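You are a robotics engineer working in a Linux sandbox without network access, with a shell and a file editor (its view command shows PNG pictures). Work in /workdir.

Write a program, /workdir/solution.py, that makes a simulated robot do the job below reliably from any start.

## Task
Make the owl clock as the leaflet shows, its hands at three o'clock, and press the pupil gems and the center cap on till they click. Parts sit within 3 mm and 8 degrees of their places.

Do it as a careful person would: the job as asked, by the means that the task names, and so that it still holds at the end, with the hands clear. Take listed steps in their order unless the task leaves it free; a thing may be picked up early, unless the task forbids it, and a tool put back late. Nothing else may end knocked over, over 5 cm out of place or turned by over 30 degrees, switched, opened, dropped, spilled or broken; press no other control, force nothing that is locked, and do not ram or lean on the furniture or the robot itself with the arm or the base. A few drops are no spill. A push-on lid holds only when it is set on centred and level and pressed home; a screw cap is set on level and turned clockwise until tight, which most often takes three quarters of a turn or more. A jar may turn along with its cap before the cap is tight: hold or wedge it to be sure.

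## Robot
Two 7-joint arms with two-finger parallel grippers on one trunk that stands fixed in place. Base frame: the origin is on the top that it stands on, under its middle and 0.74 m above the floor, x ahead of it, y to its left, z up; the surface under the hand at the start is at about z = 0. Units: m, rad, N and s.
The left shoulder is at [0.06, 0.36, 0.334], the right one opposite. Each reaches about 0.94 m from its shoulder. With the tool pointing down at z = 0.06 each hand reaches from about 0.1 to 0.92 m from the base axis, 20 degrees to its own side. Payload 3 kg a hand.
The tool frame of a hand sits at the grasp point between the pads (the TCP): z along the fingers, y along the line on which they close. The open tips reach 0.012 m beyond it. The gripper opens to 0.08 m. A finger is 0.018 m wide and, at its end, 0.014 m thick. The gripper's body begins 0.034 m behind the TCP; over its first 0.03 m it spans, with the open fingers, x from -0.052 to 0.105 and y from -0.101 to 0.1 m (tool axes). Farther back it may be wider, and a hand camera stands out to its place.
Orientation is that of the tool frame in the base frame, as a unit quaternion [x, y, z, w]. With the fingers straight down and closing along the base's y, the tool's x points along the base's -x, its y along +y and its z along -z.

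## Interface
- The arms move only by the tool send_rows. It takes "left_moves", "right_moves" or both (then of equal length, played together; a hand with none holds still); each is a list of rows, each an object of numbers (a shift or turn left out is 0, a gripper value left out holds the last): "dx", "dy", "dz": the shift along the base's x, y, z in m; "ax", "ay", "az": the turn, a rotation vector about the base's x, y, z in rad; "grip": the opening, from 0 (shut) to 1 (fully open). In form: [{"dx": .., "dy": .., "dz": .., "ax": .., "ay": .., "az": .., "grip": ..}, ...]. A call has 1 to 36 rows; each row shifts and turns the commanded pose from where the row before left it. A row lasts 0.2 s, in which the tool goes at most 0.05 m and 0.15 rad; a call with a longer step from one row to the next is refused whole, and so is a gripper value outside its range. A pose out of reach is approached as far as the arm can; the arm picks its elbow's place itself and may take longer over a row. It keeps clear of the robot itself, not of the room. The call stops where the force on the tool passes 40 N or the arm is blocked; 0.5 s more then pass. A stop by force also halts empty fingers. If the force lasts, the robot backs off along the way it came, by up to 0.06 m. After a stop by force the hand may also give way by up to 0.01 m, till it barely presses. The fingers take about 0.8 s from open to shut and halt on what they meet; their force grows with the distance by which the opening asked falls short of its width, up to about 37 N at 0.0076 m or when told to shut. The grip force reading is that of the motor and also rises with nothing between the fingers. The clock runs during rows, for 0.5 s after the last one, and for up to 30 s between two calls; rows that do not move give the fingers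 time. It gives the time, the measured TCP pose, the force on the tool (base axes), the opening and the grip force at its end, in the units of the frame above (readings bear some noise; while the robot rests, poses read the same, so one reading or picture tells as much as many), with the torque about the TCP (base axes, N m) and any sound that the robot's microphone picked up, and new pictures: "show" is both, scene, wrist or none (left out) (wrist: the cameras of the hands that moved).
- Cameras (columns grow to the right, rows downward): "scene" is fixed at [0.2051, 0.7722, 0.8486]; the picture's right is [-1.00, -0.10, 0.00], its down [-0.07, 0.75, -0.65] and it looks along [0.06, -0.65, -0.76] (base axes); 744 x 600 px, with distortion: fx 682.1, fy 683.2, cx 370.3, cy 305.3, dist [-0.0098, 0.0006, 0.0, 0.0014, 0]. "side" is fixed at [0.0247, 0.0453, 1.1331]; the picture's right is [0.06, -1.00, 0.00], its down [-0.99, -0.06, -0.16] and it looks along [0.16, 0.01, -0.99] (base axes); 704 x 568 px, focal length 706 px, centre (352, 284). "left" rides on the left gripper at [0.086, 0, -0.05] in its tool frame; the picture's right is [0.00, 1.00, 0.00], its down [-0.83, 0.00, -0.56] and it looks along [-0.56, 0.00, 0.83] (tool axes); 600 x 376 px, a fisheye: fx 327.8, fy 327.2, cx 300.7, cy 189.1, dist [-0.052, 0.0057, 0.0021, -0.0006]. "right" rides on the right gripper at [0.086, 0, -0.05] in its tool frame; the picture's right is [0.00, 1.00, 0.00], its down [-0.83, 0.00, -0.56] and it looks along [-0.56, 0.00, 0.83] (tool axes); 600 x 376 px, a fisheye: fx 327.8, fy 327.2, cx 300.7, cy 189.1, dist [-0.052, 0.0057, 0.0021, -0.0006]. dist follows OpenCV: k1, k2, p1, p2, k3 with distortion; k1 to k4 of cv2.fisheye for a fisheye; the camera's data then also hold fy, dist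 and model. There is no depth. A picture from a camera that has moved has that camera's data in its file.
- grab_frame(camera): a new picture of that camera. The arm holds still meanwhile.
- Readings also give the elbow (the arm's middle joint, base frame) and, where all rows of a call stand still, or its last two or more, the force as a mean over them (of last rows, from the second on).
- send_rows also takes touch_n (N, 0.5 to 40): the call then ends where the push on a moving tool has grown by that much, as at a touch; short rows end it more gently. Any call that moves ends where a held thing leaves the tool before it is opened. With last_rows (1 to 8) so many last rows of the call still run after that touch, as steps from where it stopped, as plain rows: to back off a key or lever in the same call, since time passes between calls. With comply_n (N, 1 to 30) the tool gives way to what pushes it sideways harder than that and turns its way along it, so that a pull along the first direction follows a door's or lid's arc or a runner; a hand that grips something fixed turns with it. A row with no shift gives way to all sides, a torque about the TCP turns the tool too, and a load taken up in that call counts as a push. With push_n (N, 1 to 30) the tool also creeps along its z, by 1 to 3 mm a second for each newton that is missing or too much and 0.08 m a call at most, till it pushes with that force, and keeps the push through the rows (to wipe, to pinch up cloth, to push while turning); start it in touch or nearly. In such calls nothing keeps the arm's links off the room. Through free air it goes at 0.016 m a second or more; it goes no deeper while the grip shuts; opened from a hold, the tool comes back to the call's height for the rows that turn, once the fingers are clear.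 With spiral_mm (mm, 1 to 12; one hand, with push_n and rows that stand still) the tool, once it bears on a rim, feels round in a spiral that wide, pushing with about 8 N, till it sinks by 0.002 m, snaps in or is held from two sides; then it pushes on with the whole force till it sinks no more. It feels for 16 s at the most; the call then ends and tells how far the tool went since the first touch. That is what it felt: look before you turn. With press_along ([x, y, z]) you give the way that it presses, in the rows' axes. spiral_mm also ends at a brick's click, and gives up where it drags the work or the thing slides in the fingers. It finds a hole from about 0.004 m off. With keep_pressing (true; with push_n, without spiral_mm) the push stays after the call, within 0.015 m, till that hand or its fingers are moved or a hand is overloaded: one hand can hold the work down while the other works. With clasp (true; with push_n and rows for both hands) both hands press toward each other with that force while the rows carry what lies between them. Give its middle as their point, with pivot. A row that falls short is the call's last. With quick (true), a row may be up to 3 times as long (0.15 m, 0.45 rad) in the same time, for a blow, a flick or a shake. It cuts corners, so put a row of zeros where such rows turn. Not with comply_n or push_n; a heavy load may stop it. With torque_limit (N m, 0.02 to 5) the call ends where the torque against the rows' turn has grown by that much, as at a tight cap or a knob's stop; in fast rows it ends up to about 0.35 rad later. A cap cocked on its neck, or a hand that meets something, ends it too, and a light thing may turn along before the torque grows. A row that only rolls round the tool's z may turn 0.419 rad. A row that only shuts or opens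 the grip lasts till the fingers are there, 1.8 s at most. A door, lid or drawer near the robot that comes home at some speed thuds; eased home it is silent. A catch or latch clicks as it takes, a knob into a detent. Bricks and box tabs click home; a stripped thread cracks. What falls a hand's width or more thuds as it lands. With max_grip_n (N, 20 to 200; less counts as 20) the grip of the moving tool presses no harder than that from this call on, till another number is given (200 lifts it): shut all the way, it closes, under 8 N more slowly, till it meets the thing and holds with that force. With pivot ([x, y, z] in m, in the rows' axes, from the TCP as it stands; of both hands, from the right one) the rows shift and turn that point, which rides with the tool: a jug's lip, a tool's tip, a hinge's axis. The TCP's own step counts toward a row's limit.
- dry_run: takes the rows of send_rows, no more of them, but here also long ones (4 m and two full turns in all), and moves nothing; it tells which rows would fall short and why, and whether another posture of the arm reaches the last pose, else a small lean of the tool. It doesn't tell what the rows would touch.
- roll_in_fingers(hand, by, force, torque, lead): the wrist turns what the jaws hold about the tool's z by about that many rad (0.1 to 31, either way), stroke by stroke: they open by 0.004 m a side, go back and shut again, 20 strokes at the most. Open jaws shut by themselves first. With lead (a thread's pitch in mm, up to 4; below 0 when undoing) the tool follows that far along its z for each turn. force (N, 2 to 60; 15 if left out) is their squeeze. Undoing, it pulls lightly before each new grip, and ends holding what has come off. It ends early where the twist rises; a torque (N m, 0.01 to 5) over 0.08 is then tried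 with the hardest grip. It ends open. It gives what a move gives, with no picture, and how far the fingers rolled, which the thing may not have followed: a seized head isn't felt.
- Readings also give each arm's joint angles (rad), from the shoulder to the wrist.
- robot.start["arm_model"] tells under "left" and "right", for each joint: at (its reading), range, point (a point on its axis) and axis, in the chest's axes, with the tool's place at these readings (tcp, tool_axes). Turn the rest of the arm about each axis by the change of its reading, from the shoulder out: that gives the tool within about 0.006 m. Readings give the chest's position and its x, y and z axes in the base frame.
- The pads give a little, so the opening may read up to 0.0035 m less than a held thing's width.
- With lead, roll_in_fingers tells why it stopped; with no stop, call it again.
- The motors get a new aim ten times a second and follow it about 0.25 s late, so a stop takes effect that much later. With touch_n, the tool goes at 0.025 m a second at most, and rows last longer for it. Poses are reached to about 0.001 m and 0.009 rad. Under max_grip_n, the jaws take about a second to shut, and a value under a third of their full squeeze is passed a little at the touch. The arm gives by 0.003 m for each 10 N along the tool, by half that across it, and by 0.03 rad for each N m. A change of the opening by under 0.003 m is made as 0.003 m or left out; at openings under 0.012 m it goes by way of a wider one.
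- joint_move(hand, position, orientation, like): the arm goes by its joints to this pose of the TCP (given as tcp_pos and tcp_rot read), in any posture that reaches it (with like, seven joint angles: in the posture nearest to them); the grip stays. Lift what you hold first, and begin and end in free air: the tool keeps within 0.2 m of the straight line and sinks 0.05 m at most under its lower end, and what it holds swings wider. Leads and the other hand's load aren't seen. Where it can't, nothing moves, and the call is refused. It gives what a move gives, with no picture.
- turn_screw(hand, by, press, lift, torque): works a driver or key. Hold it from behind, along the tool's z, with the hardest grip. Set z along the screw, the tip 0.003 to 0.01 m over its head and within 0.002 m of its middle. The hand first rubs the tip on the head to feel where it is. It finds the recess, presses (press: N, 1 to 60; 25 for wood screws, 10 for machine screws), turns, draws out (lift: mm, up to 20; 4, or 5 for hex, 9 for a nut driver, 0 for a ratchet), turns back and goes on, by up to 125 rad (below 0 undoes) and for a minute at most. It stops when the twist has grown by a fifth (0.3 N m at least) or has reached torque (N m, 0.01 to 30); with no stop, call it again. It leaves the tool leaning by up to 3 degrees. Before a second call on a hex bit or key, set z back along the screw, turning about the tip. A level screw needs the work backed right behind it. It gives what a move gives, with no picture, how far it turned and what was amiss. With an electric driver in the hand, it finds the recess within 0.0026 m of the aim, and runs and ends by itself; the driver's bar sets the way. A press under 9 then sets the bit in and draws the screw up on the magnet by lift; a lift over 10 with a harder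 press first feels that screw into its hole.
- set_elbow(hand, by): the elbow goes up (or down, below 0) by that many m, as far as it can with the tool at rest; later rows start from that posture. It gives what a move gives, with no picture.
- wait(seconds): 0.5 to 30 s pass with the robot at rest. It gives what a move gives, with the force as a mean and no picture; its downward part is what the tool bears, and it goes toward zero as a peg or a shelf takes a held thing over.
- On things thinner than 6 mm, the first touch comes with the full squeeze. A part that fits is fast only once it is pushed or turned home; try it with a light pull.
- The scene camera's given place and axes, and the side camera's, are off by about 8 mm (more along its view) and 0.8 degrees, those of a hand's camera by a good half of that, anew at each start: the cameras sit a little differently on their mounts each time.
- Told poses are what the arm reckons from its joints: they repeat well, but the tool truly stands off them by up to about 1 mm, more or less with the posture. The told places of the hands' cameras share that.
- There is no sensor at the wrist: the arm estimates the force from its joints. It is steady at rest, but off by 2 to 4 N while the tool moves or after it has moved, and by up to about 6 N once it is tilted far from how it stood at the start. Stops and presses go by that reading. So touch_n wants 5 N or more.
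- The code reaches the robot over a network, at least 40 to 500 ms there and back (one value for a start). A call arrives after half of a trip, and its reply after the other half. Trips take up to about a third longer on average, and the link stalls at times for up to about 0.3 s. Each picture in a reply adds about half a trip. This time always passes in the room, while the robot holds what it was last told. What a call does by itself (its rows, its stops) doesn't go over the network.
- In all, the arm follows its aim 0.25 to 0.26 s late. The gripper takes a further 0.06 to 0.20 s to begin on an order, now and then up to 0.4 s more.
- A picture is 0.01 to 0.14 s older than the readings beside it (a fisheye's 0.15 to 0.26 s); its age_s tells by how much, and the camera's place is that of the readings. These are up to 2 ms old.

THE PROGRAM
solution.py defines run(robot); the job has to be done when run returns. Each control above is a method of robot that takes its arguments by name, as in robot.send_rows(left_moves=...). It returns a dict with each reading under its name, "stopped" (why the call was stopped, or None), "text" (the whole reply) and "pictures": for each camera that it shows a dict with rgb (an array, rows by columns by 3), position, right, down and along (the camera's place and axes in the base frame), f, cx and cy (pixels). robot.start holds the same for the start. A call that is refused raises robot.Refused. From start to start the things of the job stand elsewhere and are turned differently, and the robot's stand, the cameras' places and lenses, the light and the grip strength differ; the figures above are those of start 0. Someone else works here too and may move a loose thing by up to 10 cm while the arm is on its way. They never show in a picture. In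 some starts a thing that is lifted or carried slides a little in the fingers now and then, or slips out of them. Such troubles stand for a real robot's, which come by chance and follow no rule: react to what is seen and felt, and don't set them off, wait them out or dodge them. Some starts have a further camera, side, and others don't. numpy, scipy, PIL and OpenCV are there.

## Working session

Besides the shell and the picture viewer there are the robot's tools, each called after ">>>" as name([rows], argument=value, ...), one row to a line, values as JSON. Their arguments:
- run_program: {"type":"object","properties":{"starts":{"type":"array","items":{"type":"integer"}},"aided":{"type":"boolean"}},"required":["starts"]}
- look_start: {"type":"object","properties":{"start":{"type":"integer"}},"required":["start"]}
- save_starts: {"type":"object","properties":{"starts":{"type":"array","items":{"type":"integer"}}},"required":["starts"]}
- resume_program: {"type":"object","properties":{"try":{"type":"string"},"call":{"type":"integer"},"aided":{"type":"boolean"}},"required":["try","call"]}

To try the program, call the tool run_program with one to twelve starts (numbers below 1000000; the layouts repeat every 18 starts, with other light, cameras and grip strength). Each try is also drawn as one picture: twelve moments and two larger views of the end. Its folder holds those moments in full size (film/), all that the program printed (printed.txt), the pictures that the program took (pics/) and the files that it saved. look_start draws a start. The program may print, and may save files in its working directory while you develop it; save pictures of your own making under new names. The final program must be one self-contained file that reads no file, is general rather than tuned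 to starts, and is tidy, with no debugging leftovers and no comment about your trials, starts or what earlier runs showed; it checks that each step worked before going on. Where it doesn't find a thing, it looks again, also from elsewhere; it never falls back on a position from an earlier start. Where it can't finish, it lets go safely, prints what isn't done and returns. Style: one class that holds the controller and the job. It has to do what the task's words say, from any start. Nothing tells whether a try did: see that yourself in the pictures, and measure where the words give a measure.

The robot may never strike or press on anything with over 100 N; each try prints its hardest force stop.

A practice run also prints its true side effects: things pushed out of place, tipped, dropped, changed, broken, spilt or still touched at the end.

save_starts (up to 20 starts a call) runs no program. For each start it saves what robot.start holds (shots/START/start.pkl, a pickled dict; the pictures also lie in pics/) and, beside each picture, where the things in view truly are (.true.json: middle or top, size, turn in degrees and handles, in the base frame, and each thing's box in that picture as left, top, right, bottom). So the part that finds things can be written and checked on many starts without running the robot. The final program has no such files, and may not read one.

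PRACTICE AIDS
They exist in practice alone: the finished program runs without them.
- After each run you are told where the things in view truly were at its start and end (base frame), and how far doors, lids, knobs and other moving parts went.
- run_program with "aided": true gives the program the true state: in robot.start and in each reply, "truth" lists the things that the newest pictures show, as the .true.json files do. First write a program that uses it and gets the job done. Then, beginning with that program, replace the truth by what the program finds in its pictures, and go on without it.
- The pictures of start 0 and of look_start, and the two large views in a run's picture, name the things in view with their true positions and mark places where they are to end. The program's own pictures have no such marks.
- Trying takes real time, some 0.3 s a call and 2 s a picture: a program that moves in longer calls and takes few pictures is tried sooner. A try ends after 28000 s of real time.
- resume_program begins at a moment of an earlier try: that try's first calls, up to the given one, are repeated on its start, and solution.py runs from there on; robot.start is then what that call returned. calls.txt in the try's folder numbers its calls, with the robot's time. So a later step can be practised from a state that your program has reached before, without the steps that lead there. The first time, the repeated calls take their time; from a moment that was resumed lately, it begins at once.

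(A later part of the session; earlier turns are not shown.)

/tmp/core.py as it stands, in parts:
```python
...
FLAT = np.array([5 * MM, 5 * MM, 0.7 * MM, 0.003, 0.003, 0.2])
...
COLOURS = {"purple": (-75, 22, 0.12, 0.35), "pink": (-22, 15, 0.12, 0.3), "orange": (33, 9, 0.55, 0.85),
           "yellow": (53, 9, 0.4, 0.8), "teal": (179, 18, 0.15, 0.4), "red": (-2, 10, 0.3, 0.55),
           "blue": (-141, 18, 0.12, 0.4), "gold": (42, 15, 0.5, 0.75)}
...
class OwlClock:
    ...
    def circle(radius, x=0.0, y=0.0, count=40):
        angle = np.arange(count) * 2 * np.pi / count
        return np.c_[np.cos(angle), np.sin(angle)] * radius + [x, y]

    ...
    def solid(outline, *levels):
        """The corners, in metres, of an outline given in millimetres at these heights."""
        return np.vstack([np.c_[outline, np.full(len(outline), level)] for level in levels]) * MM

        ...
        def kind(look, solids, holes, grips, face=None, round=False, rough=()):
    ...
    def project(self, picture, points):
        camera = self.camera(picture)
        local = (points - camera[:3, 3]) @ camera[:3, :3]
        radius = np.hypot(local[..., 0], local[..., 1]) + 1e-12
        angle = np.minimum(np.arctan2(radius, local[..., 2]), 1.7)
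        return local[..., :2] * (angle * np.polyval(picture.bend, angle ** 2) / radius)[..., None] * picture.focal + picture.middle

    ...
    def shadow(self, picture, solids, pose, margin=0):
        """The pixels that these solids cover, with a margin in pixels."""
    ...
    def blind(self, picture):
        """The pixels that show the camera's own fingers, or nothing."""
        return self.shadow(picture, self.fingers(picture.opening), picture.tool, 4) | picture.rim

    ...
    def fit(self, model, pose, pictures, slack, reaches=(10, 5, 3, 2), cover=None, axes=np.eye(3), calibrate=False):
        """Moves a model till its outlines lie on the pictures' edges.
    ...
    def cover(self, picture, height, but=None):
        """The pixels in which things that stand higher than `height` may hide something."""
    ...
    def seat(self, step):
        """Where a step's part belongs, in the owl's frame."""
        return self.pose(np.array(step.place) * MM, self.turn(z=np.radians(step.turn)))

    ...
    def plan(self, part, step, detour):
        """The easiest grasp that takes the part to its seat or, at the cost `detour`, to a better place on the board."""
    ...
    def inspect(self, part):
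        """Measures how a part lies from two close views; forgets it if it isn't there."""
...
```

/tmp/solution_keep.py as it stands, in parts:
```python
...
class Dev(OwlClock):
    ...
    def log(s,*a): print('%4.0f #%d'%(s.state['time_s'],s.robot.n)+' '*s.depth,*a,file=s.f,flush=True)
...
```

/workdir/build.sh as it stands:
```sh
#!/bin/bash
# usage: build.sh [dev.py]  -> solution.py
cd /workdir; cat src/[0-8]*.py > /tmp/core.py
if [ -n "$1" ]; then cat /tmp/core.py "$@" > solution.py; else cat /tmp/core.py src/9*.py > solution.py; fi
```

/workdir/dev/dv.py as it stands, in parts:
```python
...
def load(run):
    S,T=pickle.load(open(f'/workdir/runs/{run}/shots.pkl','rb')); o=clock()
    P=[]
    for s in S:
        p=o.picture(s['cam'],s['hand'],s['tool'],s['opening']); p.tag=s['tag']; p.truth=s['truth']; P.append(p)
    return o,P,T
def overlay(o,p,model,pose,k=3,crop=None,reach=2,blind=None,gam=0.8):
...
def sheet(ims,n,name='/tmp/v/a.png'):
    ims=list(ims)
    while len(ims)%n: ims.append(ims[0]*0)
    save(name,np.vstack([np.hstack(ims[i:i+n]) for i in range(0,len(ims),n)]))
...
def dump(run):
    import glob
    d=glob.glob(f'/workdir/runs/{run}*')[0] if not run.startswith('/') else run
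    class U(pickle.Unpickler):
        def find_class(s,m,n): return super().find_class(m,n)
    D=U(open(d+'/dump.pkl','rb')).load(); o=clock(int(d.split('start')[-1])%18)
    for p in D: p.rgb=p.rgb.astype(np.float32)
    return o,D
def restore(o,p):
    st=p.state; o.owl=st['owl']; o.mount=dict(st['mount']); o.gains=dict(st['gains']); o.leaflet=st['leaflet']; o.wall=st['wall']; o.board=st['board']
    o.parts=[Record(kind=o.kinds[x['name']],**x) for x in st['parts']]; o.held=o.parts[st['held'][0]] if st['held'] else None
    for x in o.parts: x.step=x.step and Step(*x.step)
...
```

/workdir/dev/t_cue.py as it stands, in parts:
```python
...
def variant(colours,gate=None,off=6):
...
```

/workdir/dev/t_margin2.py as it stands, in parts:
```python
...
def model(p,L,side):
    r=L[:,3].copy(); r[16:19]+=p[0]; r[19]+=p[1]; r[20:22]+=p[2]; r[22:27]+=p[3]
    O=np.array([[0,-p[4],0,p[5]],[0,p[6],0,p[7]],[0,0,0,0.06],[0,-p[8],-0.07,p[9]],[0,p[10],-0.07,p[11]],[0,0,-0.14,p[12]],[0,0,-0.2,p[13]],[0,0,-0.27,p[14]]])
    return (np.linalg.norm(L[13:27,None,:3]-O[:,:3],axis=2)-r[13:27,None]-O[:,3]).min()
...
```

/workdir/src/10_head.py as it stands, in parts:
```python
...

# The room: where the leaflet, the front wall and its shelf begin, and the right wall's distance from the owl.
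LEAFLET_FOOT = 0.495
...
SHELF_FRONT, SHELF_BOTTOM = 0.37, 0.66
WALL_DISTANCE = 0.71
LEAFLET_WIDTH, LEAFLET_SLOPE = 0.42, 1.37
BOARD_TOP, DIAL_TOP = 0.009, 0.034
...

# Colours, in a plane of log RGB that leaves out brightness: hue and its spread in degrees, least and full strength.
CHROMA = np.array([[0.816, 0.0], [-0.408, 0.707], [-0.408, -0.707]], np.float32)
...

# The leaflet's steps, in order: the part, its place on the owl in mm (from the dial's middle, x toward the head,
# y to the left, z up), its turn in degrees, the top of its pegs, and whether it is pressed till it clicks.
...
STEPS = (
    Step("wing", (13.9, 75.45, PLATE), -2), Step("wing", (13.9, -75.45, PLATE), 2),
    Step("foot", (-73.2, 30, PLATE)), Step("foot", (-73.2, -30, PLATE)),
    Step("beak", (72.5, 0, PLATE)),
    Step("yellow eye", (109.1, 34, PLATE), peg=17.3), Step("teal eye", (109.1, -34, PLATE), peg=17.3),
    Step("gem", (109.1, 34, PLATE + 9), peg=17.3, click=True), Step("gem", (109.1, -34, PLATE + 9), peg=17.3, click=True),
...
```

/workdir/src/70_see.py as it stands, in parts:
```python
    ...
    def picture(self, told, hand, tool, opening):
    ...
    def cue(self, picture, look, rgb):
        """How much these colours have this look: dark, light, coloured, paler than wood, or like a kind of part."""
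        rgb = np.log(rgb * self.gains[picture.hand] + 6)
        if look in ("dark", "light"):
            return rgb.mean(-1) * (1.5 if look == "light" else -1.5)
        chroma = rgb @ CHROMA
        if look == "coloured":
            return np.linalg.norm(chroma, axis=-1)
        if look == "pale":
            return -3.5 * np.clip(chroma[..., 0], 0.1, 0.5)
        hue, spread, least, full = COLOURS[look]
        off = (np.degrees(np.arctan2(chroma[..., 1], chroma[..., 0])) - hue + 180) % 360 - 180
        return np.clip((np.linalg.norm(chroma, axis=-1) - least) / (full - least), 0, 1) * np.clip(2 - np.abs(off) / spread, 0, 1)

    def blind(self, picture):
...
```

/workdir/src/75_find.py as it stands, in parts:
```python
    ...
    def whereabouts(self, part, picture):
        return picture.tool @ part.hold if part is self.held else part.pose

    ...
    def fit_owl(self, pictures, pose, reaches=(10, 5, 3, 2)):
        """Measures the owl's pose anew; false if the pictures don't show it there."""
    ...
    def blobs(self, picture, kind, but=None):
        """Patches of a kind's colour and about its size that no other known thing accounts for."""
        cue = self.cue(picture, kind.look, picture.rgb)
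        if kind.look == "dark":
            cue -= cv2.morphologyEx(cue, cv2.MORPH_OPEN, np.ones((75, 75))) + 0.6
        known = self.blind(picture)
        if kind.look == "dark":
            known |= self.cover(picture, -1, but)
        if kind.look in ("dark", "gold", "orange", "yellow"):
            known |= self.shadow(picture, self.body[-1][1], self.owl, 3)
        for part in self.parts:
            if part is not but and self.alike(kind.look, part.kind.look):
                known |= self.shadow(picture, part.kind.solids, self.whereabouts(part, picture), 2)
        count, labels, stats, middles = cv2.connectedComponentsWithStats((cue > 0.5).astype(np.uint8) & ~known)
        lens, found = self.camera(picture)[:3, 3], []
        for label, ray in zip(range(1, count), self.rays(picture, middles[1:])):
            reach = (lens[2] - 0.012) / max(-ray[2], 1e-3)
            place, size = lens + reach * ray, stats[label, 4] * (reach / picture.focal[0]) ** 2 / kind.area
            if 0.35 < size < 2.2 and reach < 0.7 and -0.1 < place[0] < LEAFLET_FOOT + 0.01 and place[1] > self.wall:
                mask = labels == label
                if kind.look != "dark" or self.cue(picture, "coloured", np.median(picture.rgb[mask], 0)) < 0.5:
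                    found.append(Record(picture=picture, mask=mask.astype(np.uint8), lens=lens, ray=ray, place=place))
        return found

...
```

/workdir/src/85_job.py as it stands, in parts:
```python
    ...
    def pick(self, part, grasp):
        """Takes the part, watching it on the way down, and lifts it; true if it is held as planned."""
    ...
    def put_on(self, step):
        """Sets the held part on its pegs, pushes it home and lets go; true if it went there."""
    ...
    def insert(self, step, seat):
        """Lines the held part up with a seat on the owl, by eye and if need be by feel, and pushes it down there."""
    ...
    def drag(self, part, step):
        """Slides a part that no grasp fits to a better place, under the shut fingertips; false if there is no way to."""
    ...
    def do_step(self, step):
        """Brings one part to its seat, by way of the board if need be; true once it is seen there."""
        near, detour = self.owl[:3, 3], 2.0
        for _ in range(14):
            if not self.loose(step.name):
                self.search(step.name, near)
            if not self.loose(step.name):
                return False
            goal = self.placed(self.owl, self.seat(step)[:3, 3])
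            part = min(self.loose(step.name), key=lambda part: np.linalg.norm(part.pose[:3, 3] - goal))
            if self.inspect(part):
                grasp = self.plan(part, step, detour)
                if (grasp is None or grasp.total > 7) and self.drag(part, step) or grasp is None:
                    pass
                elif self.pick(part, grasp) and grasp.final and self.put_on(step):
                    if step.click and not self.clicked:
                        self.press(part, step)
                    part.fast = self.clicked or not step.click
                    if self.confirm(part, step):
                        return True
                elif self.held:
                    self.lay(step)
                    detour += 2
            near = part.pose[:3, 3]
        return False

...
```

```bash
cd /workdir && cat > /tmp/v1.py <<'E'
STRIDE=2; LOOKS=list(COLOURS)
N={"purple": (-75, 22, 0.1, 0.28), "pink": (-26, 17, 0.06, 0.2), "orange": (33, 9, 0.5, 0.75),"yellow": (53, 9, 0.35, 0.65), "teal": (179, 18, 0.12, 0.32), "red": (-2, 10, 0.22, 0.45),"blue": (-145, 18, 0.08, 0.3), "gold": (42, 15, 0.5, 0.75)}
V=dict(old=variant({}),g=variant({},(12,30)),low=variant(N,(12,30)),low8=variant(N,(8,24)))
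E
time python dev/t_cue.py /tmp/v1.py
```

```text
('blue', 'loose') 108
   old        support mean 0.843 <.6:   3 <.75:  25 | blob mean 0.75 <.5:  10 | shift med 0.73
   g          support mean 0.811 <.6:   7 <.75:  34 | blob mean 0.70 <.5:  14 | shift med 0.77
   low        support mean 0.812 <.6:   9 <.75:  33 | blob mean 0.71 <.5:  14 | shift med 0.77
   low8       support mean 0.830 <.6:   5 <.75:  29 | blob mean 0.74 <.5:  12 | shift med 0.77
('blue', 'seated') 13
   old        support mean 0.850 <.6:   0 <.75:   2 | blob mean 0.77 <.5:   0 | shift med 0.97
   g          support mean 0.848 <.6:   0 <.75:   1 | blob mean 0.76 <.5:   0 | shift med 0.97
   low        support mean 0.844 <.6:   0 <.75:   2 | blob mean 0.78 <.5:   0 | shift med 0.93
   low8       support mean 0.842 <.6:   0 <.75:   2 | blob mean 0.78 <.5:   0 | shift med 0.93
('gold', 'loose') 166
   old        support mean 0.883 <.6:   2 <.75:  19 | blob mean 0.79 <.5:   0 | shift med 0.89
   g          support mean 0.882 <.6:   2 <.75:  19 | blob mean 0.79 <.5:   0 | shift med 0.89
   low        support mean 0.882 <.6:   2 <.75:  19 | blob mean 0.79 <.5:   0 | shift med 0.89
   low8       support mean 0.883 <.6:   2 <.75:  19 | blob mean 0.79 <.5:   0 | shift med 0.89
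('gold', 'seated') 6
   old        support mean 0.681 <.6:   1 <.75:   5 | blob mean 0.65 <.5:   0 | shift med 3.56
   g          support mean 0.681 <.6:   1 <.75:   5 | blob mean 0.65 <.5:   0 | shift med 3.56
   low        support mean 0.681 <.6:   1 <.75:   5 | blob mean 0.65 <.5:   0 | shift med 3.56
   low8       support mean 0.681 <.6:   1 <.75:   5 | blob mean 0.65 <.5:   0 | shift med 3.56
('orange', 'loose') 89
   old        support mean 0.927 <.6:   0 <.75:   7 | blob mean 0.85 <.5:   5 | shift med 0.63
   g          support mean 0.927 <.6:   0 <.75:   7 | blob mean 0.85 <.5:   5 | shift med 0.63
   low        support mean 0.958 <.6:   0 <.75:   2 | blob mean 0.89 <.5:   0 | shift med 0.63
   low8       support mean 0.958 <.6:   0 <.75:   2 | blob mean 0.89 <.5:   0 | shift med 0.63
('orange', 'seated') 125
   old        support mean 0.891 <.6:   1 <.75:   4 | blob mean 0.88 <.5:   0 | shift med 0.42
   g          support mean 0.893 <.6:   1 <.75:   4 | blob mean 0.88 <.5:   0 | shift med 0.42
   low        support mean 0.894 <.6:   0 <.75:   3 | blob mean 0.91 <.5:   0 | shift med 0.42
   low8       support mean 0.890 <.6:   0 <.75:   3 | blob mean 0.91 <.5:   0 | shift med 0.42
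('pink', 'loose') 145
   old        support mean 0.919 <.6:   2 <.75:  12 | blob mean 0.93 <.5:   2 | shift med 0.57
   g          support mean 0.938 <.6:   0 <.75:   6 | blob mean 0.91 <.5:   2 | shift med 0.57
   low        support mean 0.941 <.6:   0 <.75:   4 | blob mean 0.93 <.5:   0 | shift med 0.57
   low8       support mean 0.938 <.6:   0 <.75:   5 | blob mean 0.94 <.5:   0 | shift med 0.59
('pink', 'seated') 144
   old        support mean 0.745 <.6:  19 <.75:  62 | blob mean 0.93 <.5:   2 | shift med 0.41
   g          support mean 0.881 <.6:   1 <.75:  12 | blob mean 0.90 <.5:   2 | shift med 0.40
   low        support mean 0.878 <.6:   1 <.75:   9 | blob mean 0.92 <.5:   0 | shift med 0.40
   low8       support mean 0.835 <.6:   4 <.75:  21 | blob mean 0.93 <.5:   0 | shift med 0.42
('purple', 'loose') 113
   old        support mean 0.908 <.6:   0 <.75:  10 | blob mean 0.92 <.5:   0 | shift med 0.52
   g          support mean 0.888 <.6:   2 <.75:  13 | blob mean 0.89 <.5:   1 | shift med 0.54
   low        support mean 0.900 <.6:   1 <.75:  11 | blob mean 0.91 <.5:   1 | shift med 0.55
   low8       support mean 0.915 <.6:   0 <.75:   7 | blob mean 0.93 <.5:   0 | shift med 0.54
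('purple', 'seated') 265
   old        support mean 0.878 <.6:   1 <.75:  19 | blob mean 0.92 <.5:   0 | shift med 0.50
   g          support mean 0.868 <.6:   3 <.75:  26 | blob mean 0.89 <.5:   0 | shift med 0.51
   low        support mean 0.870 <.6:   3 <.75:  24 | blob mean 0.90 <.5:   0 | shift med 0.51
   low8       support mean 0.882 <.6:   1 <.75:  16 | blob mean 0.92 <.5:   0 | shift med 0.51
('red', 'loose') 72
   old        support mean 0.928 <.6:   0 <.75:   4 | blob mean 0.85 <.5:   1 | shift med 0.64
   g          support mean 0.928 <.6:   0 <.75:   4 | blob mean 0.84 <.5:   1 | shift med 0.63
   low        support mean 0.938 <.6:   0 <.75:   3 | blob mean 0.87 <.5:   0 | shift med 0.64
   low8       support mean 0.938 <.6:   0 <.75:   3 | blob mean 0.88 <.5:   0 | shift med 0.64
('red', 'seated') 18
   old        support mean 0.840 <.6:   1 <.75:   1 | blob mean 0.70 <.5:   1 | shift med 0.88
   g          support mean 0.838 <.6:   1 <.75:   1 | blob mean 0.70 <.5:   1 | shift med 0.88
   low        support mean 0.867 <.6:   0 <.75:   0 | blob mean 0.74 <.5:   0 | shift med 0.86
   low8       support mean 0.867 <.6:   0 <.75:   0 | blob mean 0.75 <.5:   0 | shift med 0.86
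('teal', 'loose') 90
   old        support mean 0.939 <.6:   0 <.75:   0 | blob mean 0.91 <.5:   0 | shift med 0.57
   g          support mean 0.931 <.6:   0 <.75:   4 | blob mean 0.91 <.5:   0 | shift med 0.57
   low        support mean 0.935 <.6:   0 <.75:   2 | blob mean 0.92 <.5:   0 | shift med 0.57
   low8       support mean 0.938 <.6:   0 <.75:   0 | blob mean 0.92 <.5:   0 | shift med 0.57
('teal', 'seated') 33
   old        support mean 0.892 <.6:   0 <.75:   0 | blob mean 0.88 <.5:   0 | shift med 0.43
   g          support mean 0.892 <.6:   0 <.75:   0 | blob mean 0.88 <.5:   0 | shift med 0.43
   low        support mean 0.892 <.6:   0 <.75:   0 | blob mean 0.89 <.5:   0 | shift med 0.43
   low8       support mean 0.892 <.6:   0 <.75:   0 | blob mean 0.89 <.5:   0 | shift med 0.43
('yellow', 'loose') 92
   old        support mean 0.946 <.6:   3 <.75:   3 | blob mean 0.87 <.5:   1 | shift med 0.54
   g          support mean 0.946 <.6:   3 <.75:   3 | blob mean 0.87 <.5:   1 | shift med 0.54
   low        support mean 0.970 <.6:   0 <.75:   0 | blob mean 0.90 <.5:   0 | shift med 0.53
   low8       support mean 0.970 <.6:   0 <.75:   0 | blob mean 0.90 <.5:   0 | shift med 0.53
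('yellow', 'seated') 36
   old        support mean 0.923 <.6:   0 <.75:   0 | blob mean 0.88 <.5:   0 | shift med 0.44
   g          support mean 0.923 <.6:   0 <.75:   0 | blob mean 0.88 <.5:   0 | shift med 0.44
   low        support mean 0.925 <.6:   0 <.75:   0 | blob mean 0.91 <.5:   0 | shift med 0.44
   low8       support mean 0.925 <.6:   0 <.75:   0 | blob mean 0.91 <.5:   0 | shift med 0.44
real	2m9.619s
user	2m5.078s
sys	0m4.167s
```

```bash
cd /workdir && grep -h "fit seated \(gold\|dark\|blue\|red\)" runs/012_*/log.txt | sed -e 's/  */ /g' | cut -d' ' -f2- | sort -k4,4 -s | awk '{$1="";print}' | cut -c1-100 | grep -v "n0 " | awk '{c[$3]++; if(c[$3]<=16) print}'
```

```text
 fit seated blue [176] s0.76 n137 [ 0.2 0.2 -0.6] [ 0.1 0.2 -0.1]
 fit seated blue [177] s0.87 n131 [ 0.2 -0.1 -1.7] [ 0. -0. -0.4]
 fit seated blue [187] s0.86 n73 [ 0. -0.1 1.3] [-0.1 -0. -0.6]
 fit seated blue [188] s0.89 n62 [-0. -0.2 0.7] [ 0. -0. -0.3]
 fit seated dark [153] s0.97 n39 [-0. 0. 0.2] [-0. 0. -0.]
 fit seated dark [153] s1.00 n38 [-0. 0.1 0.1] [-0. -0. 0.]
 fit seated dark [188] s0.96 n47 [-0.1 0. -0.1] [ 0. 0. -0.]
 fit seated dark [188] s0.98 n48 [-0. -0. -0.3] [ 0. 0. -0.]
 fit seated gold [186] s0.53 n42 [-0. -0. 0.2] [-0. 0. 0.]
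 fit seated gold [188] s0.72 n39 [ 0.5 0.1 -5.1] [ 0. 0. -0.]
 fit seated gold [189] s0.61 n19 [ 0. -0. 0.2] [-0. 0. 0.]
 fit seated red [153] s0.83 n83 [0. 0.2 0.5] [-0.3 -0.2 0. ]
 fit seated red [157] s0.85 n123 [ 0.2 0. -0.6] [-0.3 -0.3 -0.2]
 fit seated red [158] s0.93 n108 [ 0. -0.2 -1. ] [-0.3 0.6 0.1]
 fit seated red [188] s0.92 n35 [ 0.3 -0. 1.1] [-0. -0. -0.8]
 #357 fit seated dark [84] s0.91 n64 [-0.1 -0. -0.1] [0. 0.1 0. ]
 #397 fit seated dark [93] s0.89 n65 [-0.1 0. -0. ] [ 0. 0.1 -0. ]
 #440 fit seated red [102] s0.79 n94 [-0. -0.2 0.2] [-0.5 -0. -0.3]
 #444 fit seated red [103] s0.91 n103 [ 0. -0.3 -0.8] [ 0.3 0.1 -0.4]
 #480 fit seated blue [112] s0.88 n119 [ 0.1 -0.3 -0.2] [-0.1 -0.4 0. ]
 #484 fit seated blue [113] s0.83 n117 [-0. -0.3 -1.8] [-0.1 -0.4 0.1]
 #609 fit seated gold [142] s0.44 n31 [0. 0. 0.2] [ 0. 0. -0.]
 #612 fit seated blue [143] s0.90 n70 [-0.2 -0.3 1.6] [-0.1 -0.1 -0.1]
 #615 fit seated blue [144] s0.92 n60 [ 0.2 -0.4 -0.2] [0.1 0.3 0.3]
 #615 fit seated gold [144] s0.59 n30 [ 0.3 0.2 -2.2] [-0. 0. -0.]
 #615 fit seated dark [144] s1.00 n46 [-0. 0. -0.2] [-0. 0. 0.]
 #615 fit seated dark [144] s1.00 n46 [-0. -0. -0.5] [-0. 0. 0.]
 #615 fit seated red [144] s0.95 n35 [ 0. -0.2 1.2] [-0.1 0. -0.5]
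 #358 fit seated dark [84] s0.93 n69 [-0. -0. -0.2] [-0. 0.1 0. ]
 #397 fit seated dark [93] s0.89 n65 [-0. 0. -0.3] [ 0. 0.1 -0. ]
 #438 fit seated red [102] s0.67 n74 [ 0.2 -0.2 -0.2] [-0.5 0.5 6. ]
```

```bash
cd /workdir && python - <<'E'
import re
def sub(f,a,b):
    s=open(f).read(); assert s.count(a)==1,(f,a,s.count(a)); open(f,'w').write(s.replace(a,b))
s=open('src/10_head.py').read()
i=s.index('# Colours, in'); j=s.index("# The leaflet's steps")
s=s[:i]+'''# Colours, in a plane of log RGB that leaves out brightness: hue and its spread in degrees, least and full strength,
# and the difference between the channels below which a dark pixel counts less.
CHROMA = np.array([[0.816, 0.0], [-0.408, 0.707], [-0.408, -0.707]], np.float32)
COLOURS = {"purple": (-75, 22, 0.1, 0.28, 20), "pink": (-26, 17, 0.06, 0.2, 30), "orange": (33, 9, 0.5, 0.75, 20),
           "yellow": (53, 9, 0.35, 0.65, 20), "teal": (179, 18, 0.12, 0.32, 20), "red": (-2, 10, 0.22, 0.45, 20),
           "blue": (-145, 18, 0.1, 0.32, 12), "gold": (42, 15, 0.5, 0.75, 20)}

'''+s[j:]
open('src/10_head.py','w').write(s)
sub('src/70_see.py','''        rgb = np.log(rgb * self.gains[picture.hand] + 6)
        if look in ("dark", "light"):
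            return rgb.mean(-1) * (1.5 if look == "light" else -1.5)
        chroma = rgb @ CHROMA
''','''        rgb = rgb * self.gains[picture.hand]
        if look in ("dark", "light"):
            return np.log(rgb + 6).mean(-1) * (1.5 if look == "light" else -1.5)
        chroma = np.log(rgb + 6) @ CHROMA
''')
sub('src/70_see.py','''        hue, spread, least, full = COLOURS[look]
''','''        hue, spread, least, full, vivid = COLOURS[look]
''')
sub('src/70_see.py','''        return np.clip((np.linalg.norm(chroma, axis=-1) - least) / (full - least), 0, 1) * np.clip(2 - np.abs(off) / spread, 0, 1)
''','''        strength = (np.linalg.norm(chroma, axis=-1) - least) / (full - least)
        return np.clip([strength, 2 - np.abs(off) / spread, (np.ptp(rgb, axis=-1) / vivid - 0.4) / 0.6], 0, 1).prod(0)
''')
sub('src/75_find.py','''            if 0.35 < size < 2.2 and reach < 0.7 and -0.1 < place[0] < LEAFLET_FOOT + 0.01 and place[1] > self.wall:
''','''            on_table = -0.1 < place[0] < LEAFLET_FOOT + 0.01 and abs(place[1] - self.board.pose[1, 3]) < TABLE_REACH
            if 0.35 < size < 2.2 and reach < 0.7 and on_table:
''')
sub('src/10_head.py','''WALL_DISTANCE = 0.71
''','''WALL_DISTANCE, TABLE_REACH = 0.71, 0.58
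''')
sub('src/10_head.py','''and the right wall's distance from the owl.''','''and how far the right wall and the parts
# may be from the board's middle.''')
sub('src/85_job.py','''            if self.inspect(part):
                grasp = self.plan(part, step, detour)
                if (grasp is None or grasp.total > 7) and self.drag(part, step) or grasp is None:
                    pass
                elif self.pick(part, grasp) and grasp.final and self.put_on(step):
''','''            if self.inspect(part):
                grasp = self.plan(part, step, detour)
                if (grasp is None or grasp.total > 7) and self.drag(part, step):
                    grasp = None
                if grasp and self.pick(part, grasp) and grasp.final and self.put_on(step):
''')
E
cat > /tmp/t1.py <<'E'
import sys; sys.path.insert(0,'/workdir/dev')
from dv import *
ims=[]
for run,ns in (('012_start8',(186,188,189,180)),('012_start10',(142,144,137,138))):
  o,D=dump(run)
  for n in ns:
    if n>=len(D): continue
    p=D[n]; restore(o,p); o.fit_owl([p],o.owl)
    cap=[x for x in o.parts if x.name=='cap'][0]
    pose=o.owl@o.seat(STEPS[-1]) if p.by!='pick' and not o.held and n>=ns[0] else o.whereabouts(cap,p)
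    ims.append(overlay(o,p,cap.kind.model,pose,k=5,crop=250))
sheet(ims,4)
E
rm -f /tmp/v/a.png; python /tmp/t1.py; python - <<'E'
import json,glob,numpy as np
P=[]
for s in range(18):
    T=json.load(open(f'/workdir/shots/{s}/pics/000_scene.true.json')) if glob.glob(f'/workdir/shots/{s}/pics/000_scene.true.json') else None
    if T is None: print(glob.glob(f'/workdir/shots/{s}/pics/*')); break
    T=T if isinstance(T,list) else T.get('things',T)
    if s==0: print(T[0])
    b=[t for t in T if 'body' in t['name']]
    if not b: continue
    k='middle' if 'middle' in b[0] else 'top'
    ys=[t.get('middle',t.get('top'))[1]-b[0][k][1] for t in T if any(w in t['name'] for w in('wing','foot','beak','disc','gem','hand','cap'))]
    print(s,round(min(ys),3),round(max(ys),3),end=' | ')
E
```

```text
{'name': 'owl clock body', 'centre': [0.325, 0.08, 0.036], 'size': [0.183, 0.251, 0.053], 'yaw': -90.0, 'tilt': 0, 'foot_top_z': [0.009, 0.062], 'box': [243, 264, 414, 359]}Traceback (most recent call last):
  File "<stdin>", line 11, in <module>
TypeError: 'NoneType' object is not subscriptable
```

View /tmp/v/a.png

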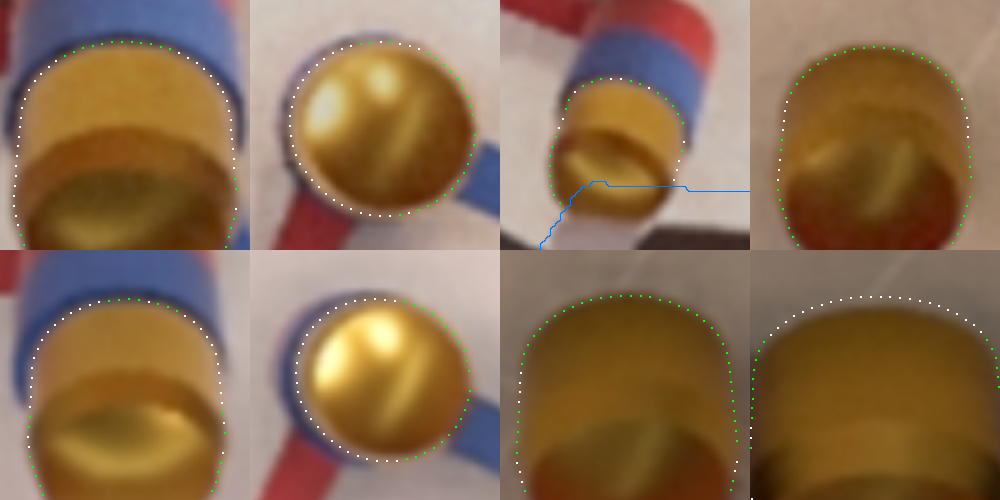

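```bash
cd /workdir && cat > /tmp/t3.py <<'E'
import sys,glob; sys.path.insert(0,'/workdir/dev')
from dv import *
C=[]
for run in sorted(glob.glob('/workdir/runs/012_*')):
    o,D=dump(run)
    for k,p in enumerate(D):
        if p.state['board'] is None: continue
        restore(o,p)
        cap=[x for x in o.parts if x.name=='cap']
        if not cap or o.held: continue
        cap=cap[0]; pose=cap.pose
        d=np.linalg.norm(pose[:3,3]-p.told[:3,3]); c=o.project(p,pose[:3,3])
        if d>0.2 or not(50<c[0]<550 and 50<c[1]<326) or not cap.flat: continue
        hid=o.blind(p)|o.cover(p,pose[2,3]+4e-3,cap); m=o.shadow(p,cap.kind.model[0][1],pose)
        if (m&hid).sum()>0.1*m.sum(): continue
        if cap.step: o.fit_owl([p],o.owl); pose=cap.pose
        C.append((p,pose,hid,bool(cap.step)))
    del D
    for x in C: x[0].o=getattr(x[0],'o',o)
print(len(C),sum(c[3] for c in C))
C=[c for i,c in enumerate(C) if c[3] or i%3==0]
def score(v):
    cap=np.vstack([o.solid(o.circle(r),z) for r,z in ((v[0],0),(v[1],v[2]),(v[3],v[4]),(v[5],v[6]),(2,v[7]))])
    s=[]
    for p,pose,hid,st in C:
        oo=p.o; restore(oo,p)
        f=oo.fit([('gold',[cap])],pose,[p],FLAT*[1,1,.3,1,1,.001],(4,2),[hid])
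        m=f.misses[0]; s.append(np.mean(1/(1+(m/.6)**2)))
    return np.mean(s)
v=np.array([7.8,7.8,8.8,7,12.2,4.8,13.5,14.4]); best=score(v); print(best)
for st in (.5,.25):
  for rep in range(2):
    for i in range(8):
        for d in (st,-st):
            w=v.copy(); w[i]+=d*(2 if i in(2,4,6,7) else 1); s=score(w)
            if s>best: v,best=w,s; break
    print(v,best)
E
time python /tmp/t3.py;  python - <<'E'
import json,glob,numpy as np
for s in range(18):
    T=json.load(open(f'/workdir/shots/{s}/pics/000_scene.true.json'))
    T=T if isinstance(T,list) else T.get('things',T)
    b=[t for t in T if 'body' in t['name']]
    if not b: continue
    ys=[t['centre'][1]-b[0]['centre'][1] for t in T if any(w in t['name'] for w in('wing','foot','beak','disc','gem','hand','cap'))]
    print(s,round(min(ys),3),round(max(ys),3),end=' | ')
E
grep -h "PICK cap" -B8 runs/012_*/log.txt | grep "grip" | sed -e 's/.* w/w/' | tr '\n' ' '
```

```text
151 18
0.639366638622665
[ 7.8  7.8  8.8  7.  12.2  4.8 13.5 14.4] 0.639366638622665
[ 7.8  7.8  8.8  7.  12.2  4.8 13.5 14.4] 0.639366638622665
[ 7.8   7.8   8.8   7.   12.2   4.55 13.5  14.4 ] 0.6417259968728488
[ 7.8   7.8   8.8   7.   12.2   4.55 13.5  14.4 ] 0.6417259968728488
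0 -0.303 0.342 | 1 -0.269 0.292 | 2 -0.328 0.324 | 3 -0.304 0.315 | 4 -0.33 0.291 | 5 -0.313 0.255 | 6 -0.33 0.335 | 7 -0.316 0.335 | 8 -0.318 0.336 | 9 -0.261 0.314 | 10 -0.29 0.293 | 11 -0.305 0.298 | 12 -0.318 0.277 | 13 -0.288 0.342 | 14 -0.329 0.27 | 15 -0.316 0.279 | 16 -0.256 0.312 | 17 -0.349 0.331 | w14.4 w14.4 w15.0 w15.2 w14.8 w15.1 w14.9 w14.4 
real	0m39.290s
user	0m36.937s
sys	0m1.967s
```

```bash
cd /workdir && sed -i 's/TABLE_REACH = 0.71, 0.58/TABLE_REACH = 0.71, 0.55/' src/10_head.py && ./build.sh dev/log.py && python -c "import ast;ast.parse(open('solution.py').read())"
```

```text
(no output)
```

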